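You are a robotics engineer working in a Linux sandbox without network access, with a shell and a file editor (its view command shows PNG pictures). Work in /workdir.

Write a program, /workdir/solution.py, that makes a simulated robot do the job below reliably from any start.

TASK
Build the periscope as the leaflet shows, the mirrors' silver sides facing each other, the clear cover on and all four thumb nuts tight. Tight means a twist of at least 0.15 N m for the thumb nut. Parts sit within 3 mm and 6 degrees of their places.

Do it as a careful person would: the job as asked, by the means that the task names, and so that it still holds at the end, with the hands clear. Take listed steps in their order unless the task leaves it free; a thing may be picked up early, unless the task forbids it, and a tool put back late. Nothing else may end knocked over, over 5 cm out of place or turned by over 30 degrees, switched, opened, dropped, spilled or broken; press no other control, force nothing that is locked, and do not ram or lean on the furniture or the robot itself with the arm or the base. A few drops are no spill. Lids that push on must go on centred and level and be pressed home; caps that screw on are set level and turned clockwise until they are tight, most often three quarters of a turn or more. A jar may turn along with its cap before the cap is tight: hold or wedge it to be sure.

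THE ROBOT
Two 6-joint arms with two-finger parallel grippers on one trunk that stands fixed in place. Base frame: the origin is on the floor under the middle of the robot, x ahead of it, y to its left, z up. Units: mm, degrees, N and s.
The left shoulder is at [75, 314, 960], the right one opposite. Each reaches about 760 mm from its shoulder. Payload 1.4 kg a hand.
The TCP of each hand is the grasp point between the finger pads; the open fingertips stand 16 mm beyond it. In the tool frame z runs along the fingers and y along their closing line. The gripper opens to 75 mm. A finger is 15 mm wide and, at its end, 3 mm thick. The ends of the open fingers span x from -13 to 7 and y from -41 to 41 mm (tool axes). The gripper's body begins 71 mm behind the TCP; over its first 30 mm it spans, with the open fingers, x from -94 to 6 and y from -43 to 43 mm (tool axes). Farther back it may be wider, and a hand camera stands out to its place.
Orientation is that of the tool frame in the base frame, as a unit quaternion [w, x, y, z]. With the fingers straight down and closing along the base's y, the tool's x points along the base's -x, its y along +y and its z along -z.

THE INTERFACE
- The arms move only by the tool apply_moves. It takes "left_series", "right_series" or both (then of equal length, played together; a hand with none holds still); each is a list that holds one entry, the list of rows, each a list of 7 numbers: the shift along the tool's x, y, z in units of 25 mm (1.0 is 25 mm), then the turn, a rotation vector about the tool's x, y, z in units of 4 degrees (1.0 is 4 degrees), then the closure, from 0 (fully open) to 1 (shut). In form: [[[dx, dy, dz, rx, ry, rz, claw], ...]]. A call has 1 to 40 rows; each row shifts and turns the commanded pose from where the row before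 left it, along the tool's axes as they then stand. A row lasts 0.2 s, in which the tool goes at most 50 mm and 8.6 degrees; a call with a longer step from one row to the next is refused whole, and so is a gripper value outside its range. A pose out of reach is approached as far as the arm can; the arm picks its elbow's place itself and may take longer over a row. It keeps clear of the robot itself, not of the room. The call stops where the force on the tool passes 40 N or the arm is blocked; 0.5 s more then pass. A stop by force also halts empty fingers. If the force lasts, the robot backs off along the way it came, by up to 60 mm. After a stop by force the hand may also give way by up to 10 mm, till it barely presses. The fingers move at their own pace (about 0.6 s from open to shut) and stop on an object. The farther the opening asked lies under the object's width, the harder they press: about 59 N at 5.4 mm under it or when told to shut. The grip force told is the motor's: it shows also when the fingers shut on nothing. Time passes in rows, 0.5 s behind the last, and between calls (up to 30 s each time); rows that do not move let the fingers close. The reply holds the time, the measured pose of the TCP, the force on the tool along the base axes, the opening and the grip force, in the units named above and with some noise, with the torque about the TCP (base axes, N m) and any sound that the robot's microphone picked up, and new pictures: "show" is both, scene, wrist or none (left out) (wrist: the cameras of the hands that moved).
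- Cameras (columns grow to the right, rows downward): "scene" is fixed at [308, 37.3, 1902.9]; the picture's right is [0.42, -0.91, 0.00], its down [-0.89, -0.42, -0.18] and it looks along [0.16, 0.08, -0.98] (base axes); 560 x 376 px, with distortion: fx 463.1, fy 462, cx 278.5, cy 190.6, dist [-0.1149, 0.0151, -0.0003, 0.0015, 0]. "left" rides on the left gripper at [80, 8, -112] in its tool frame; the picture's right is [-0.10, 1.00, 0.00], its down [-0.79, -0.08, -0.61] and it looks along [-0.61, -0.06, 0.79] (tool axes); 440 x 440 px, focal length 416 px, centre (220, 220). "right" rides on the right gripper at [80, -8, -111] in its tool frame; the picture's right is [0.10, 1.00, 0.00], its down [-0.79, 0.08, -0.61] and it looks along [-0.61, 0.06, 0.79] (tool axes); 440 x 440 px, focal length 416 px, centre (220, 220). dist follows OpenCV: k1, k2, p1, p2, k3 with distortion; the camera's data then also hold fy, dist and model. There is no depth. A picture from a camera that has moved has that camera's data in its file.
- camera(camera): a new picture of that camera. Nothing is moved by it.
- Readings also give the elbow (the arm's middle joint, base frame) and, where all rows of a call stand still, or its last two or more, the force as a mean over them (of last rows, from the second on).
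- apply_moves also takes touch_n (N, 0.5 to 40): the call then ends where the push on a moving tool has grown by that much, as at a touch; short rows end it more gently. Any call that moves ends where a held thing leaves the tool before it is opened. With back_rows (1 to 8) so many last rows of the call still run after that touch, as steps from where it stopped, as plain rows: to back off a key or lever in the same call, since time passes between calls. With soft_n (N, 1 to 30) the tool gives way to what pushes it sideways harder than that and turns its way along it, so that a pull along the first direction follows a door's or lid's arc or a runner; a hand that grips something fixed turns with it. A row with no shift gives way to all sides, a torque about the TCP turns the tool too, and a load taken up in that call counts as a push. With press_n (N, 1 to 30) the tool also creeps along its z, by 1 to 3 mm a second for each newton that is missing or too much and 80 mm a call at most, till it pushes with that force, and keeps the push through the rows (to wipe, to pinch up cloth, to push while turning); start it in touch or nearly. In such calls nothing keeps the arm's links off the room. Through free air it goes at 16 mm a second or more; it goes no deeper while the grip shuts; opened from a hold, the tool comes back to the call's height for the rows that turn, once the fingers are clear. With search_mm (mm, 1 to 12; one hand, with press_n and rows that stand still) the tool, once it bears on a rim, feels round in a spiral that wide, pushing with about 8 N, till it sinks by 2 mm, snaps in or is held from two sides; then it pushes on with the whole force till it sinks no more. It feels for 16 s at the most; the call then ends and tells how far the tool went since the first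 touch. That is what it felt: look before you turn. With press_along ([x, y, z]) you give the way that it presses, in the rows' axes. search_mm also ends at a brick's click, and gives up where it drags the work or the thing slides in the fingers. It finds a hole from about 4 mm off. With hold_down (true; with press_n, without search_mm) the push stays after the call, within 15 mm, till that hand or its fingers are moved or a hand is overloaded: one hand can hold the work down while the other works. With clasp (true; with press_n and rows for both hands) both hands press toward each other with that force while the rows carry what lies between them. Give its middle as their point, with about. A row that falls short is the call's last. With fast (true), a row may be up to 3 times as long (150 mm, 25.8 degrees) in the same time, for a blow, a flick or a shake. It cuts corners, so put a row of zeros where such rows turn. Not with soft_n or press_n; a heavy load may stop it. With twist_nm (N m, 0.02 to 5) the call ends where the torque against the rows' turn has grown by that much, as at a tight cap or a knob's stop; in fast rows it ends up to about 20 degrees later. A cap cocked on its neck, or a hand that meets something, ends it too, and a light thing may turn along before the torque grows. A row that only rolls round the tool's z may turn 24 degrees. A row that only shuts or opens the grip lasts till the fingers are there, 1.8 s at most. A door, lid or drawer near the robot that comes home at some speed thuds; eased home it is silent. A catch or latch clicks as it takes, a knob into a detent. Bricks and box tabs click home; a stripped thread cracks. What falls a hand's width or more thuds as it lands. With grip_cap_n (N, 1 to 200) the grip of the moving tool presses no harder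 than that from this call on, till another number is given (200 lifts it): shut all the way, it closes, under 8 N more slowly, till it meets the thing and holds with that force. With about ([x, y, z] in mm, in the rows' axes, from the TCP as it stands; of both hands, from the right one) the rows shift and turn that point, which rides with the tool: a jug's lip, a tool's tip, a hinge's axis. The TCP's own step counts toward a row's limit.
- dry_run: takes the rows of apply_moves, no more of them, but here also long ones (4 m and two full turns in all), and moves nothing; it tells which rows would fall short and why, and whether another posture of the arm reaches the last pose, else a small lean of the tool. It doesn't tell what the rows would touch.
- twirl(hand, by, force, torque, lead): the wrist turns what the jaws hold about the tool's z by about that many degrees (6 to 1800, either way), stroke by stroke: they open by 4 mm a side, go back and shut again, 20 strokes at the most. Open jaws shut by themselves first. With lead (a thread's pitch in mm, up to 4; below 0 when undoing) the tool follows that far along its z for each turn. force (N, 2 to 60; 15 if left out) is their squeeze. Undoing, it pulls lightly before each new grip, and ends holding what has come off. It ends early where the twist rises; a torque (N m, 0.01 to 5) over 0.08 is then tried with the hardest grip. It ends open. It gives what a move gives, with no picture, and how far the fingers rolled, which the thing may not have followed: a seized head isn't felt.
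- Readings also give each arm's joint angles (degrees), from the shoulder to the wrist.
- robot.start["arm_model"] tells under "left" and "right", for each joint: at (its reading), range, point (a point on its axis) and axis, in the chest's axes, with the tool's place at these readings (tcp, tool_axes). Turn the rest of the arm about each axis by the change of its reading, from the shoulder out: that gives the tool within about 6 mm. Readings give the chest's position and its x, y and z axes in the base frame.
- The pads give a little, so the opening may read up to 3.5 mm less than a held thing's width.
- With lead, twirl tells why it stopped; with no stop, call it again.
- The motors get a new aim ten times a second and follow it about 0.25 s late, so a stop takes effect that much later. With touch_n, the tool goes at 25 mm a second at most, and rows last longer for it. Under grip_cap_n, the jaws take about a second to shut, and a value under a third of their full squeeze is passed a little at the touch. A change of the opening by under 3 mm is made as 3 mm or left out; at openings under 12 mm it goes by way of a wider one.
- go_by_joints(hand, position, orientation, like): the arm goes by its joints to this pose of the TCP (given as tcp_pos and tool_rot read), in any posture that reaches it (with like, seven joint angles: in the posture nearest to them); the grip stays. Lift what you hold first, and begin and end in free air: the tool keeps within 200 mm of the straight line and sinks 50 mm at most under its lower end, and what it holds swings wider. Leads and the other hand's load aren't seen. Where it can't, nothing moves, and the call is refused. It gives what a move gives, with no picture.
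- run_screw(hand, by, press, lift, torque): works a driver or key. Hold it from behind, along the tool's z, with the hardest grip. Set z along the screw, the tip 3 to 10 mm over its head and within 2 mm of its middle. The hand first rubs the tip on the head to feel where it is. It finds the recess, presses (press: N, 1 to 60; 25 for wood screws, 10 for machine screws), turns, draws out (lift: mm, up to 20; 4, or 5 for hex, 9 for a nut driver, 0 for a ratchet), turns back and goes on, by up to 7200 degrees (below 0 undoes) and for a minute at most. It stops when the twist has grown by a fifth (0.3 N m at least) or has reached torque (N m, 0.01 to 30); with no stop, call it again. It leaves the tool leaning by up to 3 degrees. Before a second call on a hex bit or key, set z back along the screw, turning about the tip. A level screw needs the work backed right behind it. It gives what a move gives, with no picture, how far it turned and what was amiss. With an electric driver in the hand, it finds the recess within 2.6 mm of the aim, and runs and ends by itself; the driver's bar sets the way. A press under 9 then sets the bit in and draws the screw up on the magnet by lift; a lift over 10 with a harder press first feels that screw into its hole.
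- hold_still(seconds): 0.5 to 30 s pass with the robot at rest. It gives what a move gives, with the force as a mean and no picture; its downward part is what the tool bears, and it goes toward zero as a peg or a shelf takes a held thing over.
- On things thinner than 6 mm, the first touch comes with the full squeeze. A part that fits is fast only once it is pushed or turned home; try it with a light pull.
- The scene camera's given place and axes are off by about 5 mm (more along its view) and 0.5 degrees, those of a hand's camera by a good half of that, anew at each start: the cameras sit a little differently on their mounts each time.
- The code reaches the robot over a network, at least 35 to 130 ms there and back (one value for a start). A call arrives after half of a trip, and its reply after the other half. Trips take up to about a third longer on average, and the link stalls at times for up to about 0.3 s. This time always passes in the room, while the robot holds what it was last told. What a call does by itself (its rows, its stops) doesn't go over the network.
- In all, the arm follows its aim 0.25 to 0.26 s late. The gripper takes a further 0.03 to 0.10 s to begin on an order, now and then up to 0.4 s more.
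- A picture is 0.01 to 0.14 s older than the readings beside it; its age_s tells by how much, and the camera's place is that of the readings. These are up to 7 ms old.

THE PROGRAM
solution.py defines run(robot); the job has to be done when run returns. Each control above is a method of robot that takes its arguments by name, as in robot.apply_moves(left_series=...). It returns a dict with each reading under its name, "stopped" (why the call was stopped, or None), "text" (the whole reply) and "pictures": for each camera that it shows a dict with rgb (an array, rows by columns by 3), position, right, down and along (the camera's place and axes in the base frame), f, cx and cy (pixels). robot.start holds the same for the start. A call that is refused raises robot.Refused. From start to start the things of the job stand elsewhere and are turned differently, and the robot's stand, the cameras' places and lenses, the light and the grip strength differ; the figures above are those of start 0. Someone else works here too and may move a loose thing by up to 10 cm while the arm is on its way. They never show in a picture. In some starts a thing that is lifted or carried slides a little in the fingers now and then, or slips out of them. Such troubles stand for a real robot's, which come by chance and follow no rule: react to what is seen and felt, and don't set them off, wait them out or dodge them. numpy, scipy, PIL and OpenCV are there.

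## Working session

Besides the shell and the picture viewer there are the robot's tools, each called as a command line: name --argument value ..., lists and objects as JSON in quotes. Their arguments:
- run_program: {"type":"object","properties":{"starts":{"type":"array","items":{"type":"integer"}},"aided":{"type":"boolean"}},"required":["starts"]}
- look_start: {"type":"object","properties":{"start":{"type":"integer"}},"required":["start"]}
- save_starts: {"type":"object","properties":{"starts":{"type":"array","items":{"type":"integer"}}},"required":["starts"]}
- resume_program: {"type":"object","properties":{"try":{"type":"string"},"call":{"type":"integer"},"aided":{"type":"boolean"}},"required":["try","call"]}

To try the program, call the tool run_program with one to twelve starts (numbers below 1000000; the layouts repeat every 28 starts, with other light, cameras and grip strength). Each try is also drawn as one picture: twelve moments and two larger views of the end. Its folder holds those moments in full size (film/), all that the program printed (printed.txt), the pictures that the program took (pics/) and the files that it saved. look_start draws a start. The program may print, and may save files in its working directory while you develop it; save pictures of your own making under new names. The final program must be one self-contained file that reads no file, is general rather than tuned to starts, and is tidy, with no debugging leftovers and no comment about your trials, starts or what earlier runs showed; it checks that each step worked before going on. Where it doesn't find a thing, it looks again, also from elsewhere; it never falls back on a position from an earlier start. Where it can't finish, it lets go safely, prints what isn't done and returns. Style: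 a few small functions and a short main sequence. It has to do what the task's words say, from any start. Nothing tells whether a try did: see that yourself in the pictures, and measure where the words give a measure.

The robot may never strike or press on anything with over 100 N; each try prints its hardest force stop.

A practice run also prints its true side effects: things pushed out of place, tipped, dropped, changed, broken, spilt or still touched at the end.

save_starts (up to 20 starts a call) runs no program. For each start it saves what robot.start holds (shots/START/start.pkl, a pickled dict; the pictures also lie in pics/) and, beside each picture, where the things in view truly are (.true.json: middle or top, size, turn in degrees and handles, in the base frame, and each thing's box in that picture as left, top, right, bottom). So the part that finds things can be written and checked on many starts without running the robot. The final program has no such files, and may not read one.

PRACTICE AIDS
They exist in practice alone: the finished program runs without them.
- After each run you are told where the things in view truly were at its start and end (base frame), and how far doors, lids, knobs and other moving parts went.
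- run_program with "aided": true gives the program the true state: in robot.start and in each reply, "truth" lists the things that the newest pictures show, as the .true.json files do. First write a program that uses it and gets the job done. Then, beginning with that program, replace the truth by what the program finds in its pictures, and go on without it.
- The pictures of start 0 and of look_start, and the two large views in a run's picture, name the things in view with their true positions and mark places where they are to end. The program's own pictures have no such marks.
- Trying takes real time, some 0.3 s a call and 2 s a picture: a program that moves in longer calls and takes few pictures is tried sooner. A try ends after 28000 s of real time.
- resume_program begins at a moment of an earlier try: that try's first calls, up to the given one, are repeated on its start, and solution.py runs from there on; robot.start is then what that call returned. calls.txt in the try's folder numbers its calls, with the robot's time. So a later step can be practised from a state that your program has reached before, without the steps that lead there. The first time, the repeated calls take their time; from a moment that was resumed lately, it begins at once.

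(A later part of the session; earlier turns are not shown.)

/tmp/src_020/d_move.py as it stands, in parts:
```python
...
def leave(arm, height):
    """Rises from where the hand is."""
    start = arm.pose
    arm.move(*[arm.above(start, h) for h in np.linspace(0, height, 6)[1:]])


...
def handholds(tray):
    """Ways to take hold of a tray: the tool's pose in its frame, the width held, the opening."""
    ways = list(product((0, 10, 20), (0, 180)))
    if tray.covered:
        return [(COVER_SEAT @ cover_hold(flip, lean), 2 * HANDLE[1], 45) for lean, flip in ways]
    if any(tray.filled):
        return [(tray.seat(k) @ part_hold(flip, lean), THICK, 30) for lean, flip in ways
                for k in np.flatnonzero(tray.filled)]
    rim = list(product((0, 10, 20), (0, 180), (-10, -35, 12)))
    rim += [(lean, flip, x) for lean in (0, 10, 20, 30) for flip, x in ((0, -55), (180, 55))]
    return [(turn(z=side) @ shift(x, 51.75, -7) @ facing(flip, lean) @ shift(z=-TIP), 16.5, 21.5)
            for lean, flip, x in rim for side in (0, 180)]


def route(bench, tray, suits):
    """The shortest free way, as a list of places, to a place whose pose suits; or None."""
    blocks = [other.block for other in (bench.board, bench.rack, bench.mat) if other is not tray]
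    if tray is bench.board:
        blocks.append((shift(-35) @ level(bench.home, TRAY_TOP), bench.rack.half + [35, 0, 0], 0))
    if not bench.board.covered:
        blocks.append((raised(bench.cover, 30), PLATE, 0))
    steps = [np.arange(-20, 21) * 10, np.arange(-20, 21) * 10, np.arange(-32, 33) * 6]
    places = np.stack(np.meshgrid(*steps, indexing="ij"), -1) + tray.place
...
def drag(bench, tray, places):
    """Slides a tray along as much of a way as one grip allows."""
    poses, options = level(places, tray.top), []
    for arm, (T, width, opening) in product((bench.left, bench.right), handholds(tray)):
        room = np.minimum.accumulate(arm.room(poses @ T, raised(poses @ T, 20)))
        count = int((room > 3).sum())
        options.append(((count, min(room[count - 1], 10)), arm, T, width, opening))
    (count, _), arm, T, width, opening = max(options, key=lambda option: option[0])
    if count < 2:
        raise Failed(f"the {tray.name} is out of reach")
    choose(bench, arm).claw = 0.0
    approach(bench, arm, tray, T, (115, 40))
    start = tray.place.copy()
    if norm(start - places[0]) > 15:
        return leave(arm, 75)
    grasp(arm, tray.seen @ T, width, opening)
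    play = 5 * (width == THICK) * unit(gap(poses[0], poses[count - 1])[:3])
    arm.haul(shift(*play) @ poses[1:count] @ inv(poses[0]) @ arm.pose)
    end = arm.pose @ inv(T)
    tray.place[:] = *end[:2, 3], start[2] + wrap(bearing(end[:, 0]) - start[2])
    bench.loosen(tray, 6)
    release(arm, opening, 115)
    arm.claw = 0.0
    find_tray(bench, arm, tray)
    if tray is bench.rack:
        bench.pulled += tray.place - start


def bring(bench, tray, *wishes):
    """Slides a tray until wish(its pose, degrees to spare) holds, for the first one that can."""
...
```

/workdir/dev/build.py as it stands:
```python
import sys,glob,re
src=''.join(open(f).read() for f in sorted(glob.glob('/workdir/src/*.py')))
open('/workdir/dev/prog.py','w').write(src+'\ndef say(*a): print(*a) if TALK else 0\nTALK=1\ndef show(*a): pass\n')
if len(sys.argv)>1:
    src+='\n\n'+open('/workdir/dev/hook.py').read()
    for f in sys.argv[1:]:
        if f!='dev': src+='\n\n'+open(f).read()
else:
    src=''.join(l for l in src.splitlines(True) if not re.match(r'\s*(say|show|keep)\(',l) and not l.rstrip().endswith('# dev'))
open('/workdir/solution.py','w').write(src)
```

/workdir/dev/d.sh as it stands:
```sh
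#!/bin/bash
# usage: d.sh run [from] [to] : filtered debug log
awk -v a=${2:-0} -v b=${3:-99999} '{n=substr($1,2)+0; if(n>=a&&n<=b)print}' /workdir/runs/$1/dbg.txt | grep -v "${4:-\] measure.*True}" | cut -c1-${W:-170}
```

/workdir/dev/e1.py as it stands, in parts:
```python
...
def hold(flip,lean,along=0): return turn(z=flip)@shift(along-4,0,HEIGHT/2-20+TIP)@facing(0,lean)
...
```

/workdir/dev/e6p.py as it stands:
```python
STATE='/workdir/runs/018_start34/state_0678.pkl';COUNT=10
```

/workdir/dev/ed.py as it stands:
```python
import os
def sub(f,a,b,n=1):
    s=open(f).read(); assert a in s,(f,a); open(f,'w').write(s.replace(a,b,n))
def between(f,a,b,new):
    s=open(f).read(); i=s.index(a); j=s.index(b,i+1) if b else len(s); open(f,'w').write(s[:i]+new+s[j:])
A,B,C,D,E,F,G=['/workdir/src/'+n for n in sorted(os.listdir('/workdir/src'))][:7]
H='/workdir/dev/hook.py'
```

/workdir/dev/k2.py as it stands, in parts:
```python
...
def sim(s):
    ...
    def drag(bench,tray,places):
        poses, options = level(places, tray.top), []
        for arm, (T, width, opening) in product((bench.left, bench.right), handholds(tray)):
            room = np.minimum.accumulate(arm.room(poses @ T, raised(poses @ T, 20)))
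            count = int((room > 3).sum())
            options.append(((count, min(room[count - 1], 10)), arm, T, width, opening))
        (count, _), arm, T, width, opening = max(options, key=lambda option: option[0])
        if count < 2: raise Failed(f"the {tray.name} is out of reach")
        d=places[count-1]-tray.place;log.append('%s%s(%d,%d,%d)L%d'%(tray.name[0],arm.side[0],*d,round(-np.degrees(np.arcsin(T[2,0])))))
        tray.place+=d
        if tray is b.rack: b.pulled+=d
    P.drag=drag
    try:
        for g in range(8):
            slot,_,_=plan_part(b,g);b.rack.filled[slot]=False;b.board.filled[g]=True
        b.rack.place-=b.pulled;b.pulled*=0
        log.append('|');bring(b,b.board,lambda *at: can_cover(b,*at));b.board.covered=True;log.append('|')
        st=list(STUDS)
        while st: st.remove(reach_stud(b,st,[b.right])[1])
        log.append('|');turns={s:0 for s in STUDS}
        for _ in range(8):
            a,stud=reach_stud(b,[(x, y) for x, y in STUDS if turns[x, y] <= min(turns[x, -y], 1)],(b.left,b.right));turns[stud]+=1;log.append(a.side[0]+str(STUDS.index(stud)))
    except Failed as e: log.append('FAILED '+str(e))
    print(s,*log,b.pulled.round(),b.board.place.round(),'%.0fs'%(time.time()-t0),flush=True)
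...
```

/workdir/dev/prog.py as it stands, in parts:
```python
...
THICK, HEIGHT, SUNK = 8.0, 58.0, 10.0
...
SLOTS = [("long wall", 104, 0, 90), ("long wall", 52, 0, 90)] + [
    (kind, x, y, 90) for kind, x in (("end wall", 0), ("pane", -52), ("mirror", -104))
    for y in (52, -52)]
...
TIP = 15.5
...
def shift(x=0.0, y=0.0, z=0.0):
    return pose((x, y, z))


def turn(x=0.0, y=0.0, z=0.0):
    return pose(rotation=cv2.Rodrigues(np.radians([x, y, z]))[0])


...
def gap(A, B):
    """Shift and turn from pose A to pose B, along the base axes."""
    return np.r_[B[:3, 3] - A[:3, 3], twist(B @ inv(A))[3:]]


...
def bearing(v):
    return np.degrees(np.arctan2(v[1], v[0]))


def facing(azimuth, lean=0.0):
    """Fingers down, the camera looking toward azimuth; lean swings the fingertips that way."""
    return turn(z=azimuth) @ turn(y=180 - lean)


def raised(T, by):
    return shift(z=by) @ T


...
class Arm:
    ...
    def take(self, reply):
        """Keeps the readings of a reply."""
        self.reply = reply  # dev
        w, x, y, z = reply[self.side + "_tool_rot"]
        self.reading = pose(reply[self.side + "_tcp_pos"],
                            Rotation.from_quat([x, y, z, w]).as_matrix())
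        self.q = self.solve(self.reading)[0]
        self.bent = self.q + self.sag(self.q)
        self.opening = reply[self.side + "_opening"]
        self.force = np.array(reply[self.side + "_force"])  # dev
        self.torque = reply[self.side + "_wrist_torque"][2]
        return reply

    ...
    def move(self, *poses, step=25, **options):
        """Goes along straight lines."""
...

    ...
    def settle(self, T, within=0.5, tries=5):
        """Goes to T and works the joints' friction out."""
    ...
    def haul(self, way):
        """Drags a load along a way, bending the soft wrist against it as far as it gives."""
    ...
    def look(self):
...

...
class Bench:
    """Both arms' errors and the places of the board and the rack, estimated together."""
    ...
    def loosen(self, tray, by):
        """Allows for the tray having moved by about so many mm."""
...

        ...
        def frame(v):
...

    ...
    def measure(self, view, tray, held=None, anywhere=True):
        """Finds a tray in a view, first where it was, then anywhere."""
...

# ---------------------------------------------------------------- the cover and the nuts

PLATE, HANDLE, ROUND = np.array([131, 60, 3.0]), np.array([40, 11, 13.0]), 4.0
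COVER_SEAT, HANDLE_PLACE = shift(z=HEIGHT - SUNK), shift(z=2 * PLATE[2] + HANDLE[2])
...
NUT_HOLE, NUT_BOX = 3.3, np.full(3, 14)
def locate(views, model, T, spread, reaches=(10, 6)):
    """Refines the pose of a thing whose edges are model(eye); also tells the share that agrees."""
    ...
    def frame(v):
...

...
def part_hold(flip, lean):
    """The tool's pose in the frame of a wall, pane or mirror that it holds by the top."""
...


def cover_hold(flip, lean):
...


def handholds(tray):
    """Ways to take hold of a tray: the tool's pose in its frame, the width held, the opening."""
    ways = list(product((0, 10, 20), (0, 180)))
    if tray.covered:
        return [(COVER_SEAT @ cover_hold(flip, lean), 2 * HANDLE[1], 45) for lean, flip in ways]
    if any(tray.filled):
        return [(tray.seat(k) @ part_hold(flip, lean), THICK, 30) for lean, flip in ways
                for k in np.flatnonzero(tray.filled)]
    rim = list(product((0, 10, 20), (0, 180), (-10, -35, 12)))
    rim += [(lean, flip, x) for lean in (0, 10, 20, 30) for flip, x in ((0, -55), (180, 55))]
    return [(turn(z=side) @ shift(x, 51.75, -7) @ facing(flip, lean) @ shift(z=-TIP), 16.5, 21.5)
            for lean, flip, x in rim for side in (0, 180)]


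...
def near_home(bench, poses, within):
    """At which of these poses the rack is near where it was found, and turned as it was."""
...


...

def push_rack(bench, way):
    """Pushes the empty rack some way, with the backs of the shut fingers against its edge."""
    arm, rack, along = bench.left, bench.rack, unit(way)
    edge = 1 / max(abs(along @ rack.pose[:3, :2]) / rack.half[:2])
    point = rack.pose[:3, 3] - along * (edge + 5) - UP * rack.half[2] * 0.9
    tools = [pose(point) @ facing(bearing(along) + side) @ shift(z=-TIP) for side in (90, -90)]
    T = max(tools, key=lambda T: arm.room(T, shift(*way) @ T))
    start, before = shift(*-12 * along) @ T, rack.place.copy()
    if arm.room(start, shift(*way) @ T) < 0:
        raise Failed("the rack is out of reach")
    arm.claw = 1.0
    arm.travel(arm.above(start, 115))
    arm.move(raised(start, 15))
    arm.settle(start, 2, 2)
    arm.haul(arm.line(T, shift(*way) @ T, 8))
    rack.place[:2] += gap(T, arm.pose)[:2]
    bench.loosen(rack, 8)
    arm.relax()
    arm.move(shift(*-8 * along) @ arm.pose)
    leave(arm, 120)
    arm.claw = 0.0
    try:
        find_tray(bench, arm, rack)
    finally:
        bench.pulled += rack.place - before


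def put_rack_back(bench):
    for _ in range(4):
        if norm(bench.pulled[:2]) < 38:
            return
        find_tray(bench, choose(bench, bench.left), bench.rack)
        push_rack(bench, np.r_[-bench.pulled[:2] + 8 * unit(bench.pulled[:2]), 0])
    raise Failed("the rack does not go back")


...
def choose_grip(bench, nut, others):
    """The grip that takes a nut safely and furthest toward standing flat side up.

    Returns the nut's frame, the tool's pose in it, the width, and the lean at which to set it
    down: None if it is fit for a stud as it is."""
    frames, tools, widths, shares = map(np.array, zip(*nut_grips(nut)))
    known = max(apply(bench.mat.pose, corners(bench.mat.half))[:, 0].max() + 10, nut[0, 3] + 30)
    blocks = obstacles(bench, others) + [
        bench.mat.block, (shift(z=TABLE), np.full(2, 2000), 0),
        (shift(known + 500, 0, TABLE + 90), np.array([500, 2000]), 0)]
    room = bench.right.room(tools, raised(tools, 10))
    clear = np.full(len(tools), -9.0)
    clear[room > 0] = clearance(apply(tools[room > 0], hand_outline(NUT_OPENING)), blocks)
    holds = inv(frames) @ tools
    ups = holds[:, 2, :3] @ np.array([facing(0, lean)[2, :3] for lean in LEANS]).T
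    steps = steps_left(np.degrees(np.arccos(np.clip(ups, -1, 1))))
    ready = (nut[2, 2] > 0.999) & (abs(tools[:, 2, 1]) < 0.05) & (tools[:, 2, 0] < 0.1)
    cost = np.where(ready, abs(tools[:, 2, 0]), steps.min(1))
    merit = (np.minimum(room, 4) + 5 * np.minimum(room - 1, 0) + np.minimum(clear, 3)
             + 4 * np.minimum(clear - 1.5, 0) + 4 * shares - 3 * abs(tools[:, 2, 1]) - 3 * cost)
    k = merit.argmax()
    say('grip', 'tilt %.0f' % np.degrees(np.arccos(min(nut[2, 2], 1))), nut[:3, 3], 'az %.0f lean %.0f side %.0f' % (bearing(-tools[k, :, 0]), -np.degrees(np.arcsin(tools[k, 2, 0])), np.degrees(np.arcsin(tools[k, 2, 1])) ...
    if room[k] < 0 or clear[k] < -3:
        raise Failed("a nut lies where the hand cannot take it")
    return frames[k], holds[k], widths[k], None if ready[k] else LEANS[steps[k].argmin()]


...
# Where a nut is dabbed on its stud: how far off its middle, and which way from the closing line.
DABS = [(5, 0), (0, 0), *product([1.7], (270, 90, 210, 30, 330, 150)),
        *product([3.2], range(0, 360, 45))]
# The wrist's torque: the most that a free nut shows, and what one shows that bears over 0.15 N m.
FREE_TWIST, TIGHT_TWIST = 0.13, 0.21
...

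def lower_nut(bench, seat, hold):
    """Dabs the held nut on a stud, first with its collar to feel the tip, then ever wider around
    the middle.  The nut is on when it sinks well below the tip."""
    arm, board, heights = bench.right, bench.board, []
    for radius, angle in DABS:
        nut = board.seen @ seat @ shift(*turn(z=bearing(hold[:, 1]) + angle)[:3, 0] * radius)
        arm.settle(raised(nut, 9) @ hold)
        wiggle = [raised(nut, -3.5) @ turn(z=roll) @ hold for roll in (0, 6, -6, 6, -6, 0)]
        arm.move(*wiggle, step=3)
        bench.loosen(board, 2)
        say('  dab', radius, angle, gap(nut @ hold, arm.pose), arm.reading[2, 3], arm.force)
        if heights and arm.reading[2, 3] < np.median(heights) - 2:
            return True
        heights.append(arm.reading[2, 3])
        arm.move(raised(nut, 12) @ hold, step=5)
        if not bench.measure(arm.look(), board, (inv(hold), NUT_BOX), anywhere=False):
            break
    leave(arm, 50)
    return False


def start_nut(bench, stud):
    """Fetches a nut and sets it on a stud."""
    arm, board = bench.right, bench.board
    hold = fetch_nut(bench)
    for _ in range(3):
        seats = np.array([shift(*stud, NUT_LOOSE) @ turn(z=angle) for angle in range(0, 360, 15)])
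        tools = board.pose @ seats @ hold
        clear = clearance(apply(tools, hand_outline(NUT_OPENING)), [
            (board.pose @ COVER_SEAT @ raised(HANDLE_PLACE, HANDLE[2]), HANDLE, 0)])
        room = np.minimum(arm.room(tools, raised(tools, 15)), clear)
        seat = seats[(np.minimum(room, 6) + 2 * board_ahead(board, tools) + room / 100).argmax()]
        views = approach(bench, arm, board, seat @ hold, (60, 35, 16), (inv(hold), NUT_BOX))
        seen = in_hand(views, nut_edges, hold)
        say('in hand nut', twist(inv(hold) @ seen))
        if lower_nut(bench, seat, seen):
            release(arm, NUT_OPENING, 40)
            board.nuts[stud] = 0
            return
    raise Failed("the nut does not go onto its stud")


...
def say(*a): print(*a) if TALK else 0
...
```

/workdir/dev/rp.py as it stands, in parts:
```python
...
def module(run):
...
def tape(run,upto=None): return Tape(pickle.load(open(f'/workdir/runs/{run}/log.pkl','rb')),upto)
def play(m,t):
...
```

```bash
cd /workdir; grep -E 'FAILED' runs/020_start82/dbg.txt runs/020_start83/dbg.txt; n=$(grep FAILED runs/020_start82/dbg.txt | head -1 | tr -d '[]' | cut -d' ' -f1); W=170 dev/d.sh 020_start82 $((n-25)) $((n+25)) "   estimate\|TIME"; n=$(grep FAILED runs/020_start83/dbg.txt | head -1 | tr -d '[]' | cut -d' ' -f1); W=170 dev/d.sh 020_start83 $((n-60)) $((n+60)) "   estimate\|TIME\|measure"
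```

```text
runs/020_start82/dbg.txt:[506] FAILED fit_cover () the right hand lost what it carried
runs/020_start83/dbg.txt:[824] FAILED fit_nut () a nut lies where the hand cannot take it
[484] measure l rack True [486, 502] [529.37 250.51   8.29] d [-3.14  1.19 -0.94] local [-0.46  0.56 -0.7   0.16  0.12 -0.  ]
[484] DONE the rack in its place
[504] grasp r [ 1.62  0.48  1.33 -0.09 -0.28  0.1 ] 21.7
[506]   ! apply_moves {} stopped in row 4 (right hand): the held thing left the tool; the commanded pose is now the measured one ['stopped in row 4 (right hand): the held
[506] FAILED fit_cover () the right hand lost what it carried
[528] grasp r [-2.27  0.01 -1.92 -0.22  0.64 -0.11] 21.7
[765] stroke 0.06
[769] nut height [119.03 -48.75  69.97] 0.9594594594594594 [ 385.26 -134.65] [422.86 -11.73 -84.69]
[771] stroke 0.01
[775] stroke 0.06
[779] stroke -0.02
[783] stroke 0.06
[787] nut height [119.14 -49.21  68.44] 0.9066666666666666 [ 384.18 -135.03] [422.29 -11.87 -84.73]
[789] stroke 0.01
[793] stroke 0.04
[797] stroke 0.07
[801] stroke 0.07
[803] DONE thumb nut 2
[818] spots [(701.0, -346.0, 3), (425.0, -343.0, 3), (356.0, -415.0, 1), (716.0, -351.0, 1)]
[821] find_nut (array([ 706.39, -344.83,  760.69]), array([0., 0., 1.]))
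[824] find_nut (array([ 707.72, -344.32,  759.2 ]), array([0.68, 0.51, 0.53]))
[824] grip tilt 58 [ 707.72 -344.32  759.2 ] az 42 lean 47 side -12 room 22.6 clear -3.4 share 0.56 cost 2.02 w 26 16
[824] FAILED fit_nut () a nut lies where the hand cannot take it
[843] spots [(425.0, -344.0, 3), (718.0, -344.0, 3), (701.0, -345.0, 1), (357.0, -413.0, 1)]
[846] find_nut (array([ 426.9 , -342.78,  752.8 ]), array([-0.78, -0.01,  0.63]))
[849] find_nut (array([ 426.73, -344.09,  753.09]), array([-0.75,  0.07,  0.66]))
[849] grip tilt 49 [ 426.73 -344.09  753.09] az -6 lean 24 side 0 room 22.6 clear 3.4 share 0.89 cost 1.02 w 26 -24
[853] nut again [ 0.6  -0.11 -0.27  0.22  0.53  0.2 ] 0.7317073170731707
[857] grasp r [ 1.2  -0.97 -1.22  0.07 -0.45  0.05] 24.6
[859] work place [ 483.23 -312.32  752.  ] 90.0 10.722248291018872 24.231687320049275
[864] set down [ 0.01  0.61 -0.45 -0.1   0.02  0.05] [-2.  -0.5  1.1]
[869] find_nut (array([ 483.13, -313.61,  762.66]), array([ 0., -0.,  1.]))
[872] find_nut (array([ 483.34, -313.6 ,  762.59]), array([-0., -0.,  1.]))
[872] grip tilt 0 [ 483.34 -313.6   762.59] az 70 lean -0 side -0 room 33.4 clear 4.6 share 0.89 cost 0.00 w 26 None
[876] nut again [-0.06  0.35 -0.46  0.97  0.36  0.  ] 0.972972972972973
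[881] grasp r [-0.81 -0.53 -0.87  0.11  0.46 -0.03] 24.3
```

```bash
cd /workdir; for f in runs/*/dbg.txt; do r=$(dirname $f); n=$(grep -c "DONE" $f); l=$(grep -h "held thing left" $f | cut -c1-60 | tr '\n' ' '); echo "$(basename $r) done=$n $l"; done | awk '$2!="done=0"'
```

```text
014_start0 done=10 
014_start7 done=2 
014_start9 done=1 
015_start0 done=1 
016_start0 done=11 
016_start1 done=12 [617]   ! apply_moves {} stopped in row 6 (right hand): the  
016_start10 done=5 
016_start14 done=5 
016_start2 done=2 
016_start21 done=11 
016_start23 done=13 
016_start26 done=5 
016_start7 done=13 
016_start9 done=12 
017_start0 done=5 
017_start10 done=23 [1396]   ! apply_moves {'twist_nm': 0.2} stopped in row 21 ( 
017_start2 done=14 
017_start21 done=11 
017_start3 done=12 
018_start33 done=23 
018_start34 done=14 
018_start39 done=23 
018_start41 done=23 
018_start43 done=23 
019_start34 done=10 
020_start57 done=23 
020_start75 done=9 
020_start78 done=14 
020_start82 done=23 [506]   ! apply_moves {} stopped in row 4 (right hand): the  
020_start83 done=23 
```

```bash
cd /workdir; awk '$1>=498 && $1<=512' runs/020_start82/calls2.txt | cut -c1-170; grep -h "in hand" runs/01[5-8]*/dbg.txt runs/020*/dbg.txt | grep -v "nut\|cover" | sed 's/.*in hand//' | tr -d '[]' | awk '{z=$(NF-3); p=$(NF-1); x=$(NF-5); if (z>2.5||z<-2.5||p>3||p<-3||x>3||x<-3) print}' | head -30;  grep -h "in hand" runs/01[5-8]*/dbg.txt runs/020*/dbg.txt | grep -vc "nut\|cover"
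```

```text
498 641.0 apply_moves r {} [490.8, -263.8, 789.6] F [3.7, 0.0, 0.5] M [0.0, 0.04, -0.07] op 50.4 0.1  
499 641.7 apply_moves r {} [489.2, -265.7, 788.0] F [2.3, 0.3, -0.7] M [0.0, 0.03, -0.03] op 50.4 0.1  
500 642.4 apply_moves r {} [489.0, -265.8, 787.5] F [3.6, 1.2, -2.0] M [0.07, 0.03, 0.0] op 50.4 0.0  
501 643.4 apply_moves r {} [493.5, -264.5, 780.0] F [-4.3, -0.4, 0.4] M [-0.01, 0.01, 0.02] op 50.4 0.0  
502 644.1 apply_moves r {} [491.0, -265.6, 776.5] F [0.9, 0.2, -0.3] M [-0.04, 0.07, -0.05] op 50.4 0.1  
503 644.9 apply_moves r {} [492.3, -264.3, 777.5] F [-1.3, -0.8, -0.3] M [0.0, 0.05, -0.01] op 50.4 0.1  
504 646.2 apply_moves r {'grip_cap_n': 200} [493.9, -264.3, 779.3] F [5.8, 0.6, 2.9] M [-0.02, 0.39, -0.01] op 21.7 57.8  
505 647.2 apply_moves r {} [493.8, -264.3, 789.2] F [4.7, 0.9, -3.4] M [-0.03, -0.01, 0.05] op 21.7 58.1  
506 648.4 apply_moves r {} [495.1, -265.2, 862.6] F [0.2, 0.3, -2.3] M [-0.04, -0.03, 0.02] op 0.0 44.8 stopped in row 4 (right hand): the held thing left the tool; the c
507 649.3 apply_moves l {'grip_cap_n': 200} [217.1, 342.6, 990.7] F [1.0, -0.1, -0.4] M [0.03, 0.01, 0.0] op 74.5 0.1  
508 650.4 apply_moves r {'grip_cap_n': 200} [495.0, -265.4, 862.1] F [-0.7, 0.9, -0.1] M [-0.03, 0.01, 0.01] op 14.0 0.1  
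509 652.0 apply_moves r {} [496.7, -264.8, 909.0] F [-1.2, -0.3, -1.7] M [0.04, -0.02, 0.01] op 14.0 0.0  
510 653.4 apply_moves r {'grip_cap_n': 200} [496.5, -264.5, 909.5] F [-0.4, -0.5, -1.2] M [0.0, -0.02, 0.01] op 74.9 0.1  
511 655.0 apply_moves r {} [416.5, -281.3, 898.1] F [-3.4, 0.6, -0.6] M [-0.05, -0.05, -0.04] op 74.9 0.0  
 end wall -0.23 -0.    3.18 -0.07  0.32  0.04
 end wall  2.78  0.24  0.95 -0.11  4.23  0.1 
 mirror  2.36  0.24 -0.81 -0.14  4.13  0.12
 end wall  3.7   0.22  0.4  -0.1   4.34  0.08
 long wall -1.32 -0.14 -3.02  0.03  0.09 -0.08
 mirror  1.41  0.21  0.76 -0.06  3.48  0.1 
 end wall -2.17  0.17 -2.56 -0.13  0.98  0.09
 end wall -2.35  0.14 -2.61 -0.08  1.28  0.08
 end wall -1.93  0.21 -2.97 -0.11  3.89  0.12
 end wall -0.44  0.25 -3.92 -0.18  5.28  0.12
 end wall -3.24  0.12 -1.75 -0.05  1.04  0.06
 end wall -1.95  0.32 -2.71 -0.13  4.53  0.15
 end wall -1.2   0.33 -3.72 -0.18  5.5   0.15
 end wall -1.06  0.29 -3.66 -0.17  5.12  0.14
 long wall  0.21 -0.11 -6.02 -0.04 -1.36 -0.09
 end wall  0.56  0.07  4.85 -0.02  0.88  0.03
 end wall 1.38 0.04 3.06 0.03 0.96 0.01
 end wall -1.36  0.15  3.66 -0.1   0.01  0.09
 end wall -1.34  0.18  3.56  0.02 -0.01  0.09
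 end wall -1.31  0.17  3.6   0.05  0.03  0.11
 end wall -1.65  0.19  3.64  0.09 -1.12  0.1 
 end wall -1.09  0.19  3.54 -0.09  0.08  0.1 
 end wall -1.2   0.19  3.68 -0.02  0.23  0.08
 end wall  1.05  0.19  2.77 -0.12  0.49  0.11
 end wall  1.09  0.22  2.55 -0.05  0.61  0.1 
 long wall 0.89 0.08 4.18 0.04 0.57 0.04
 end wall  0.44  0.29 -1.68 -0.14  5.32  0.13
 end wall  2.66  0.34 -3.89 -0.23  6.3   0.12
 long wall 0.94 0.01 2.78 0.07 0.04 0.  
 long wall  0.01 -0.04 -2.91 -0.07 -0.06  0.02
251
```

```bash
cd /workdir; sed -n '1,/^class Tray/p' src/b_see.py
```

```text
# ---------------------------------------------------------------- pictures

def sample(image, pixels):
    """Values of an image at any array of pixel positions; NaN outside it."""
    flat = np.asarray(pixels, np.float32).reshape(-1, 2)
    padded = np.pad(flat, ((0, -len(flat) % 1024 + 1024), (0, 0))).reshape(-1, 1024, 2)
    values = cv2.remap(image, padded, None, cv2.INTER_LINEAR, borderValue=(np.nan,) * 4)
    return values.reshape(-1, *image.shape[2:])[:len(flat)].reshape(
        pixels.shape[:-1] + image.shape[2:])


def traits(rgb):
    """How much each colour looks like each kind of thing; a step of 1 is a clear difference."""
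    r, g, b = np.moveaxis(rgb, -1, 0)
    total = r + g + b + 30
    light = np.log(total) / 0.25
    return np.stack([-light, light, (r - b) / total / 0.05, (r + g - 2 * b) / total / 0.15,
                     (g - r) / total / 0.08, (b - r) / total / 0.05, (r - g) / total / 0.1,
                     (b - r) / total / 0.03], -1)


TRAIT = {name: k for k, name in enumerate(
    ("dark", "light", "wood", "end wall", "long wall", "pane", "mirror", "steel"))}


class View:
    """A hand camera's picture, with the arm's state at that moment."""

    def __init__(self, arm, picture):
        self.arm, self.bent, self.opening = arm, arm.bent, arm.opening
        self.rgb = picture["rgb"].astype(np.float32) * arm.balance
        self.f, self.centre = picture["f"], np.array([picture["cx"], picture["cy"]]) - 0.5
        self.clear = self.rgb.copy()
        self.clear[self.hand_mask()] = np.nan

    @property
    def camera(self):
        return self.arm.chain(self.bent + self.arm.offsets)[0] @ self.arm.mount

    def pixels(self, T, points):
        """Where points lie in the picture, T being their frame as the camera sees it."""
        seen = apply(T, points)
        return seen[..., :2] / np.maximum(seen[..., 2:], 1) * self.f + self.centre

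    def ground(self, pixel, z):
        """The point at height z that a pixel shows."""
        camera = self.camera
        ray = camera[:3, :3] @ np.r_[(pixel - self.centre) / self.f, 1]
        return camera[:3, 3] + ray * (z - camera[2, 3]) / min(ray[2], -0.05)

    def hand_mask(self):
        mask = np.zeros(self.rgb.shape[:2], np.uint8)
        pieces = [corners([50, 90, 6]) + [-40, 0, -64]]
        root = [[6, 32, -71], [6, -1, -71], [-85, -1, -71]]
        for side in (1, -1):
            for points in (np.r_[FINGER_BACK[:2], FINGER_PAD, root[1:]],
                           np.r_[FINGER_BACK[1:], FINGER_PAD[2:], root]):
                pieces.append((points + [0, self.opening / 2, 0]) * [1, side, 1])
        for points in pieces:
            outline = self.pixels(inv(self.arm.mount), points).round().astype(np.int32)
            cv2.fillConvexPoly(mask, cv2.convexHull(outline), 1)
        return cv2.dilate(mask, np.ones((5, 5), np.uint8)) > 0

    def balance(self):
        """Gains that give the commonest light colour, the table's, its usual hue."""
        seen = self.clear[~np.isnan(self.clear[..., 0])] + 1
        seen = seen[(seen.sum(1) > 0.8 * np.median(seen.sum(1))) & (seen.max(1) < 250)]
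        hues, bins = np.log(seen[:, ::2] / seen[:, 1:2]), np.arange(-0.3, 0.3, 0.005)
        counts = cv2.GaussianBlur(np.histogram2d(*hues.T, bins)[0], (0, 0), 2)
        red, blue = bins[list(np.unravel_index(counts.argmax(), counts.shape))]
        return np.exp([0.05 - red, 0, -0.125 - blue], dtype=np.float32)

    def from_above(self, image, z, grid, tip=0):
        """An image of this view redrawn on a level grid at height z."""
        points = np.dstack([grid, np.full(grid.shape[:2], z)])
        return np.nan_to_num(sample(image, self.pixels(inv(self.camera @ turn(x=tip)), points)))


class Edges:
    """Points along a model's edges: direction, outward side, the trait inside, and precision."""

    def __init__(self):
        self.rows = np.zeros((0, 11))

    def add(self, a, b, outward, trait, blur=1.0, spacing=4.0):
        a, b = np.asarray(a, float), np.asarray(b, float)
        length = norm(b - a)
        inset = min(2.0, 0.3 * length) / length
        shares = np.linspace(inset, 1 - inset, max(3, int(length / spacing)))
        self.put(a + np.outer(shares, b - a), unit(b - a), outward, trait, blur)

    def put(self, points, along, outward, trait, blur=1.0):
        rows = np.zeros((len(points), 11))
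        rows[:, :3], rows[:, 3:6], rows[:, 6:9] = points, along, outward
        rows[:, 9:] = TRAIT[trait], blur
        self.rows = np.r_[self.rows, rows]

    def add_circle(self, radius, z, trait, blur=1.0, count=36, bulge=0):
        angles = np.radians(np.arange(count) * 360 / count)
        out = np.c_[np.cos(angles), np.sin(angles), 0 * angles]
        self.put(out * radius + UP * z, np.cross(UP, out), unit(out + UP * bulge), trait, blur)

    def add_box(self, T, half, eye, trait, blur=1.0, rounded=0.0, floor=False, spacing=4.0):
        """The outline of a box as it is seen from eye."""
        eye, core = apply(inv(T), eye), np.array(half) - rounded
        for k, i, j in ((0, 1, 2), (1, 2, 0), (2, 0, 1)):
            for si, sj in product((1, -1), repeat=2):
                middle, along = np.zeros(3), np.eye(3)[k] * core[k]
                middle[i], middle[j] = si * core[i], sj * core[j]
                both_or_none = (si * eye[i] > core[i]) == (sj * eye[j] > core[j])
                if both_or_none or (middle[2] < 0 and not floor):
                    continue
                out = unit(np.cross(along, middle - eye))
                out *= np.sign(out @ middle)
                a, b = apply(T, middle + out * rounded + [along, -along])
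                self.add(a, b, T[:3, :3] @ out, trait, blur, spacing)

    def hide(self, T, half, eye):
        """Drops the points that lie behind a box."""
        eye, points = apply(inv(T), eye), apply(inv(T), self.rows[:, :3])
        ways = points - eye + 1e-9
        ends = np.sort([(-np.array(half) - eye) / ways, (half - eye) / ways], axis=0)
        enter, leave = ends[0].max(1), ends[1].min(1)
        outside = (abs(points) > half).any(1)
        self.rows = self.rows[~((enter < leave) & (enter < 1) & (leave > 0) & outside)]

    def drawn(self, view, T):
        """Pixel positions and outward normals."""
        points, along, outward = self.rows[:, :3], self.rows[:, 3:6], self.rows[:, 6:9]
        at = view.pixels(T, points)
        normal = unit((view.pixels(T, points + along) - at)[:, ::-1] * [-1, 1])
        side = ((view.pixels(T, points + outward) - at) * normal).sum(1, keepdims=True)
        return at, normal * np.where(side < 0, -1, 1)

    def own_trait(self, rgb):
        kinds = self.rows[:, 9].astype(int)
        return traits(rgb)[np.arange(len(kinds)), ..., kinds]

    def contrast(self, image, at, normal):
        """How well each point parts inside from outside; at may hold many trials per point."""
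        step = normal[:, None] * 2.5
        inside, outside = (self.own_trait(sample(image, at + s)) for s in (-step, step))
        return np.nan_to_num(np.clip(inside - outside, -0.5, 1.5))

    def best_shift(self, view, T, reach):
        """The shift in pixels that best lays the edges on the picture's."""
        at, normal = self.drawn(view, T)
        trials = np.array(list(product(np.arange(-reach, reach + 0.1, 2), repeat=2)))
        score = self.contrast(view.clear, at[:, None] + trials, normal).sum(0)
        return trials[(score * (1 - norm(trials, axis=1) / 100)).argmax()]

    def seek(self, image, at, normal, reach):
        """The picture's edge across each point, whether there is one, and whether it is in view."""
        steps = np.arange(-reach - 2, reach + 2.01, 0.5)
        line = at[:, None] + normal[:, None] * steps[:, None]
        beside = normal[:, None, ::-1] * [-1, 1]
        rgb = sum(sample(image, line + beside * k) for k in (-1, 0, 1)) / 3
        trait = self.own_trait(rgb)
        fall = np.nan_to_num(trait[:, :-8] - trait[:, 8:])
        slope = np.nan_to_num(norm(rgb[:, 2:] - rgb[:, :-2], axis=2))
        before, peak, after = slope[:, 2:-4], slope[:, 3:-3], slope[:, 4:-2]
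        merit = np.sqrt(peak) * np.clip(fall, 0, 2) * (peak >= before) * (peak >= after)
        best = np.arange(len(at)), (merit * np.exp(-0.5 * (steps[4:-4] / reach) ** 2)).argmax(1)
        a, b, c = before[best], peak[best], after[best]
        offset = steps[4:-4][best[1]] + 0.25 * (a - c) / np.minimum(a - 2 * b + c, -1e-6)
        in_view = ~np.isnan(trait[:, len(steps) // 2 + np.array([-4, 4])]).any(1)
        return at + normal * offset[:, None], (fall[best] > 0.6) & (merit[best] > 0), in_view


def fit(view, edges, frame, mean, spread, reaches, start=None, image=None):
    """Moves the parameters of frame(v) until the edges lie on the picture's.

    Returns them, their covariance, and how many points agree out of how many in view."""
    image = view.clear if image is None else image
    v, prior = np.array(mean if start is None else start, float), inv(spread)
    if not len(edges.rows):
        return v, spread, 0, 0
    points, blur = edges.rows[:, :3], edges.rows[:, 10]
    for reach in reaches:
        at, normal = edges.drawn(view, frame(v))
        found, good, in_view = edges.seek(image, at, normal, reach)

        def misses(v):
            return ((view.pixels(frame(v), points) - found) * normal).sum(1) * good

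        J = np.array([misses(v + d) - misses(v) for d in np.eye(len(v)) * 0.01]).T * 100
        miss = misses(v)
        for _ in range(4):
            weight = good / (1 + (miss / (reach / 3)) ** 2) ** 2 / (0.8 * blur) ** 2
            information = J.T @ (J * weight[:, None]) + prior
            step = -np.linalg.solve(information, J.T @ (weight * miss) + prior @ (v - mean))
            v, miss = v + step, miss + J @ step
    return v, inv(information), int((good & in_view & (abs(miss) < 1.3)).sum()), int(in_view.sum())


# ---------------------------------------------------------------- the board and the rack

def part_half(kind):
    return np.array([LENGTH[kind], THICK, HEIGHT]) / 2


class Tray:
```

```bash
cd /workdir/dev; cat > r3.py <<'E'
from rp import *
run=sys.argv[1];m=module(run);t=tape(run,int(sys.argv[2]))
r0=m.Bench.measure
import inspect
def meas(self,view,tray,held=None,anywhere=True):
    f=inspect.stack()[1]
    if f.function=='lower_nut':
        seat=f.frame.f_locals['seat']
        out=[]
        for sp,re in (([3,3,6,2,2,1.5],(14,9,6)),([4,4,8,3,3,2],(20,14,9,6))):
            T,share=m.locate([view],tray.edges,tray.seen,sp,re)
            out+=[m.gap(tray.seen@seat,T@seat)[:3],'%.2f'%share]
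        ok=r0(self,view,tray,held,anywhere)
        print(t.i,*out,ok,view.arm.force)
        return ok
    return r0(self,view,tray,held,anywhere)
m.Bench.measure=meas;play(m,t)
E
time python r3.py 020_start78 1156
```

```text
553 [ 1.45 -1.15  0.96] 0.50 [ 0.6   4.22 -2.18] 0.31 True [ 0.9  0.2 -1.4]
703 [-0.22 -0.54  0.69] 0.55 [-0.22 -0.62  0.7 ] 0.55 True [-0.2  0.3 -1.8]
849 [ 0.04  0.05 -0.19] 0.49 [ 0.24 -0.04 -0.2 ] 0.49 True [-3.8 -2.6  0.2]
1041 [-1.52 -1.96  1.67] 0.51 [-0.78 -1.76  1.58] 0.53 True [-0.3  0.4 -2.6]
1049 [-3.95 -2.57  1.41] 0.44 [-4.1  -3.23  1.81] 0.41 True [ 0.9 -0.3 -2.5]
1054 [-3.23 -1.67  1.53] 0.45 [ 5.61  3.   -1.37] 0.31 True [ 0.8 -0.6 -1.4]
1062 [-4.48 -3.58  2.  ] 0.38 [-4.58 -3.57  1.98] 0.38 True [ 0.7 -0.2 -2.9]
1070 [ 0.55 -1.61  0.68] 0.54 [ 0.54 -1.61  0.7 ] 0.54 True [ 1.2  0.2 -2.8]
1080 [ 4.22  2.57 -1.33] 0.32 [ 4.29  2.8  -1.35] 0.31 True [ 0.2  0.4 -1.7]
1088 [ 2.29  3.02 -1.85] 0.29 [ 2.36  3.2  -1.86] 0.30 True [ 0.5  0.1 -1.6]
1095 [-2.79 -2.89  2.82] 0.40 [-2.87 -2.91  2.86] 0.40 True [ 0.4 -0.9 -3.1]
1103 [-1.15 -4.25  0.6 ] 0.52 [ 0.43 -3.78  0.03] 0.55 True [-0.1  0.7 -1.6]
1113 [ 4.04  1.91 -1.73] 0.31 [ 4.09  2.12 -1.7 ] 0.31 True [-0.2  0.4 -1.8]
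1120 [-4.94 -5.06  2.33] 0.41 [-4.9  -4.87  2.48] 0.41 True [ 0.6 -0.1 -1.3]
1125 [-1.34 -4.04  1.62] 0.47 [-1.46 -4.12  1.77] 0.45 True [-0.1  0.8 -2.1]
1134 [-3.22 -4.38  7.76] 0.44 [-3.23 -4.29  7.78] 0.46 True [ 1.1  1.6 -6.7]
1140 [-3.71 -2.52  8.65] 0.45 [-3.62 -2.22  8.91] 0.45 True [ 1.3  0.5 -7.3]
1147 [-1.9   0.99  7.65] 0.53 [5.52 3.8  5.75] 0.31 True [ 1.3  0.3 -7.6]
1153 [1.08 2.41 6.79] 0.30 [2.06 4.51 5.08] 0.35 True [ 0.9  1.2 -6.8]
real	0m51.366s
user	0m51.512s
sys	0m0.505s
```

```bash
cd /workdir/dev; cat > /tmp/e.py <<'E'
from ed import *
sub(A,'''np.array(reply[self.side + "_force"])  # dev''','''np.array(reply[self.side + "_force"])''')
between(F,'DABS = [','# The wrist','''DABS = [(5, 0), (0, 0), (1.7, 270), (1.7, 90), (5, 180), (0, 0),
        *product([1.7], (210, 30, 330, 150)), *product([3.2], range(0, 360, 45))]
''')
between(F,'def lower_nut','def start_nut','''def lower_nut(bench, seat, hold):
    """Dabs the held nut on a stud, first with its collar to feel the tip, then ever wider around
    the middle.  The nut is on when it sinks well below the tip, or bears the board as it rises."""
    arm, board, tip, lightest = bench.right, bench.board, -np.inf, np.inf
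    for radius, angle in DABS:
        nut = board.seen @ seat @ shift(*turn(z=bearing(hold[:, 1]) + angle)[:3, 0] * radius)
        arm.settle(raised(nut, 9) @ hold)
        wiggle = [raised(nut, -3.5) @ turn(z=roll) @ hold for roll in (0, 6, -6, 6, -6, 0)]
        arm.move(*wiggle, step=3)
        bench.loosen(board, 2)
        say('  dab', radius, angle, gap(nut @ hold, arm.pose), arm.reading[2, 3], arm.force)
        if radius < 5 and arm.reading[2, 3] < tip - 2:
            return True
        tip = max(tip, arm.reading[2, 3])
        arm.move(raised(nut, 12) @ hold, step=5)
        view, load = arm.look(), -arm.force[2]
        say('  load', load)
        if load > lightest + 3.4:
            arm.move(raised(nut, -1) @ hold, step=3)
            return True
        lightest = min(lightest, load)
        if not bench.measure(view, board, (inv(hold), NUT_BOX), anywhere=False):
            break
    leave(arm, 50)
    return False


''')
sub(F,'''    ready = (nut[2, 2] > 0.999) & (abs(tools[:, 2, 1]) < 0.05) & (tools[:, 2, 0] < 0.1)
''','''    upright = (abs(tools[:, 2, 1]) < 0.05) & (abs(tools[:, 2, 0] + 0.06) < 0.16)
    ready = (nut[2, 2] > 0.999) & upright
''')
between(E,'def push_rack','# ---------------------------------------------------------------- the cover','''def put_rack_back(bench):
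    bring(bench, bench.rack, lambda poses, spare: near_home(bench, poses, 53 - 6 * spare),
          lambda poses, spare: near_home(bench, poses, 46 - spare))


''')
between(D,'''    rim = list(product(''','def route','''    if not tray.studs:
        return [(turn(z=side) @ shift(x, 119.25, -7) @ facing(flip, lean) @ shift(z=-TIP), 21.5, 26.5)
                for lean, flip in ways for x in (34, -34) for side in (90, -90)]
    rim = list(product((0, 10, 20), (0, 180), (-10, -35, 12)))
    rim += [(lean, flip, x) for lean in (0, 10, 20, 30) for flip, x in ((0, -55), (180, 55))]
    return [(turn(z=side) @ shift(x, 51.75, -7) @ facing(flip, lean) @ shift(z=-TIP), 16.5, 21.5)
            for lean, flip, x in rim for side in (0, 180)]


''')
sub(D,'''    arm.haul(shift(*play) @ poses[1:count] @ inv(poses[0]) @ arm.pose)
''','''    way = shift(*play) @ poses[1:count] @ inv(poses[0]) @ arm.pose
    if tray is bench.rack and not any(tray.filled):
        # Raised at the grip, it cannot catch on the table's edge.
        arm.move(raised(arm.pose, 8), step=3)
        way[:-1, 2, 3] += 8
    arm.haul(way)
''')
E
python /tmp/e.py; grep -n "119.25" -B3 -A8 ../src/d_move.py
```

```text
Traceback (most recent call last):
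  File "/tmp/e.py", line 1, in <module>
    from ed import *
ModuleNotFoundError: No module named 'ed'
```

```bash
cd /workdir/dev; PYTHONPATH=. python /tmp/e.py; cat > /tmp/e2.py <<'E'
from ed import *
between(D,'def handholds','def route','''def rim_hold(side, x, inner, outer, flip, lean):
    """A handhold on the strip between a tray's edge and an empty slot."""
    T = turn(z=side) @ shift(x, (inner + outer) / 2, -7) @ facing(flip, lean) @ shift(z=-TIP)
    return T, outer - inner, outer - inner + 5


def handholds(tray):
    """Ways to take hold of a tray: the tool's pose in its frame, the width held, the opening."""
    ways = list(product((0, 10, 20), (0, 180)))
    if tray.covered:
        return [(COVER_SEAT @ cover_hold(flip, lean), 2 * HANDLE[1], 45) for lean, flip in ways]
    if any(tray.filled):
        return [(tray.seat(k) @ part_hold(flip, lean), THICK, 30) for lean, flip in ways
                for k in np.flatnonzero(tray.filled)]
    if tray.slots is SLOTS:
        return [rim_hold(side, x, 108.5, 130, flip, lean)
                for lean, flip in ways for x in (36, -36) for side in (90, -90)]
    rim = list(product((0, 10, 20), (0, 180), (-10, -35, 12)))
    rim += [(lean, flip, x) for lean in (0, 10, 20, 30) for flip, x in ((0, -55), (180, 55))]
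    return [rim_hold(side, x, 43.5, 60, flip, lean) for lean, flip, x in rim for side in (0, 180)]


''')
sub('/workdir/dev/k2.py',"        b.rack.place-=b.pulled;b.pulled*=0\n","        log.append('|');put_rack_back(b)\n")
sub('/workdir/dev/k2.py',"L%d'%(tray.name[0],arm.side[0],*d,round(-np.degrees(np.arcsin(T[2,0])))))","L%d%s'%(tray.name[0],arm.side[0],*d,round(-np.degrees(np.arcsin(T[2,0]))),T[:2,3].round() if width==21.5 else ''))")
E
PYTHONPATH=. python /tmp/e2.py; cat replay.py | head -30; cd ..; python dev/build.py dev; cd dev; (python k2.py 0 5 8 9 10 11 > /tmp/k2a.out &  python k2.py 14 16 19 22 26 27 > /tmp/k2b.out; wait; cat /tmp/k2a.out /tmp/k2b.out)
```

```text
import sys;sys.path.insert(0,'/workdir/dev')
from logs import *
import prog as P, lay, os
from prog import *
np.set_printoptions(precision=2,suppress=True,linewidth=200)
class R: pass
def views(run,upto=18):
    """calibrate on the first pictures, return bench and all views"""
    L=load(run);r=R();r.start=L[0][2];b=Bench(r);V={};ok={}
    for i,side,p,rep in pics(L):
        arm=getattr(b,side);arm.take(rep);v=View(arm,p)
        if not ok.get(side):
            arm.balance=arm.balance*v.balance();ok[side]=b.find_mount(v);v=View(arm,p)
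        if i<=upto:
            b.measure(v,b.board)
            if side=='left': b.measure(v,b.rack)
        V[i]=v
        if i==26: print(run,'mat',b.find_mat([w for w in V.values() if w.arm is b.right]),b.mat.place,[t['centre'][:2]+[t['yaw']+90] for t in lay.get(lay.layout(int(run.split('start')[1])),'cover board')])
    return b,V
def overlay(view,edges,T,txt='',s=1):
    im=np.uint8(np.where(np.isnan(view.clear),view.rgb*.8+[25,0,25],view.rgb))[:,:,::-1]
    im=cv2.resize(im,None,fx=s,fy=s,interpolation=cv2.INTER_CUBIC)
    if edges is not None and len(edges.rows):
        at,n=edges.drawn(view,T);f,g,iv=edges.seek(view.clear,at,n,2)
        for p,q,ok,i in zip(at,f,g,iv):
            if i: cv2.circle(im,tuple(np.round((p+.5)*s-.5).astype(int)),1,(0,255,0) if ok and norm(p-q)<1.3 else (255,0,0),-1)
    im=im[::-1,::-1].copy();cv2.putText(im,txt,(4,16),0,.5,(0,255,255),1);return im
class Still(View):
    camera=None
    def __init__(s,t):
0 bl(-80,-40,18)L0 rl(-30,0,0)L0 rl(-50,0,-6)L0 | rl(70,0,6)L0[-119.   36.] | | bl(-20,-40,-150)L0 bl(-30,-10,-120)L0 | l1 r2 bl(0,0,-48)L0 l0 l0 r3 r3 l1 r2 [-10.   0.   0.] [ 428.   67. -283.] 15s
5 br(-120,50,-66)L20 rl(-30,0,-6)L0 rl(-50,0,12)L0 | rl(70,0,-6)L0[-119.   36.] | | bl(0,-60,-126)L10 bl(0,20,156)L10 bl(0,0,18)L10 | l3 r1 r0 r1 r0 l2 l3 l2 [-10.   0.   0.] [434.  -4. -91.] 12s
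8 br(-90,30,-54)L20 rl(-30,0,0)L0 rl(-50,0,6)L0 | rl(70,0,-6)L0[-119.   36.] | | bl(-20,-60,-114)L10 bl(0,20,162)L10 bl(0,0,6)L0 | r3 l0 r2 r3 r2 l1 l0 l1 [-10.   0.   0.] [427.  12.  83.] 11s
9 br(-150,30,-24)L20 rl(-30,0,0)L0 rl(-50,0,6)L0 | rl(70,0,-6)L0[-119.   36.] | | bl(-10,-40,-126)L10 bl(0,10,168)L0 bl(0,0,6)L0 | l0 r3 r2 r3 r2 l1 l0 l1 [-10.   0.   0.] [430.  11.  86.] 12s
10 bl(-140,100,24)L30 rl(-30,0,0)L0 rl(-50,0,0)L0 | rl(70,0,0)L0[-119.   36.] | | bl(-20,-30,-114)L10 bl(0,0,162)L0 bl(0,0,12)L0 | l1 r3 l0 l1 l0 r2 r3 r2 [-10.   0.   0.] [422.  15.  88.] 13s
11 bl(-90,10,48)L10 rl(-30,0,0)L0 rl(-50,0,-6)L0 | rl(70,0,6)L0[-119.   36.] | | bl(40,-40,24)L10 bl(0,-60,126)L10 bl(0,-20,18)L20 | r0 r1 r0 r1 br(-60,80,72)L20 l3 l2 l3 l2 [-10.   0.   0.] [429.  80. 254.] 18s
14 bl(-140,110,30)L30 rl(-30,0,0)L0 rl(-50,0,-6)L0 | rl(70,0,6)L0[-119.   36.] | | bl(-10,-70,-114)L10 bl(0,50,162)L10 bl(0,0,6)L0 | l0 r3 r2 r3 r2 l1 l0 l1 [-10.   0.   0.] [433.  25.  84.] 11s
16 bl(-140,0,12)L20 rl(-30,0,0)L0 rl(-50,0,-6)L0 | rl(70,0,6)L0[-119.   36.] | | bl(-10,-60,-108)L10 bl(0,30,156)L10 bl(0,0,12)L0 | r3 l0 r2 r3 r2 l1 l0 l1 [-10.   0.   0.] [428.   7.  85.] 13s
19 br(-140,40,-6)L20 rl(-30,0,0)L0 rl(-50,0,6)L0 | rl(70,0,-6)L0[-119.   36.] | | bl(-10,-70,-120)L10 bl(0,30,156)L10 bl(0,0,12)L10 | r3 l0 r2 r3 r2 l1 l0 l1 [-10.   0.   0.] [430.   3.  86.] 13s
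22 bl(-150,20,0)L20 rl(-30,0,0)L0 rl(-50,0,6)L0 | rl(70,0,-6)L0[-119.   36.] | | bl(-20,-50,-114)L10 bl(0,0,162)L10 bl(0,0,12)L0 | r3 l0 l1 l0 l1 r2 r3 r2 [-10.   0.   0.] [427.   5.  88.] 13s
26 br(-50,0,24)L20 bl(-40,20,-42)L20 bl(-10,0,-6)L20 bl(-10,10,-6)L20 bl(-20,40,-18)L20 rl(-30,0,0)L0 rl(-50,0,6)L0 | rl(70,0,-6)L0[-119.   36.] | | bl(0,-60,-90)L10 br(0,-10,-174)L0 bl(0,0,-6)L10 | r2 l1 l0 l1 l0 r3 r2 r3 [-10.   0.   0.] [ 433.  -25. -265.] 28s
27 bl(-150,-10,18)L20 rl(-30,0,0)L0 rl(-50,0,6)L0 | rl(70,0,-6)L0[-119.   36.] | | bl(-20,-60,-114)L10 bl(0,0,162)L10 bl(0,0,12)L10 | r3 l0 r2 r3 r2 l1 l0 l1 [-10.   0.   0.] [430.  -3.  87.] 13s
```

```bash
cd /workdir; cat dev/res.sh; cat dev/build.py; sed -n 441p runs/020_start75/calls.txt
```

```text
#!/bin/bash
# res.sh RUN CALL COUNT
printf "STATE='/workdir/runs/$1/state_%04d.pkl';COUNT=$3\n" $2 > /workdir/dev/e6p.py
python /workdir/dev/build.py /workdir/dev/e6p.py /workdir/dev/${4:-e6}.py
import sys,glob,re
src=''.join(open(f).read() for f in sorted(glob.glob('/workdir/src/*.py')))
open('/workdir/dev/prog.py','w').write(src+'\ndef say(*a): print(*a) if TALK else 0\nTALK=1\ndef show(*a): pass\n')
if len(sys.argv)>1:
    src+='\n\n'+open('/workdir/dev/hook.py').read()
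    for f in sys.argv[1:]:
        if f!='dev': src+='\n\n'+open(f).read()
else:
    src=''.join(l for l in src.splitlines(True) if not re.match(r'\s*(say|show|keep)\(',l) and not l.rstrip().endswith('# dev'))
open('/workdir/solution.py','w').write(src)
441 569.9 s camera
```

```bash
cd /workdir; cat dev/e6.py; dev/res.sh 020_start75 441 1; tail -12 solution.py
```

```text
def main(robot):
    bench, steps = restore(robot, STATE)
    for _ in range(COUNT):
        if not steps or not attempt(bench, *steps[0][1:]): break
        say('DONE', steps.pop(0)[0]); keep(bench, steps)
run=guarded(main)
    return b,job()[-D['left']:] if D['left'] else []


STATE='/workdir/runs/020_start75/state_0441.pkl';COUNT=1


def main(robot):
    bench, steps = restore(robot, STATE)
    for _ in range(COUNT):
        if not steps or not attempt(bench, *steps[0][1:]): break
        say('DONE', steps.pop(0)[0]); keep(bench, steps)
run=guarded(main)
```

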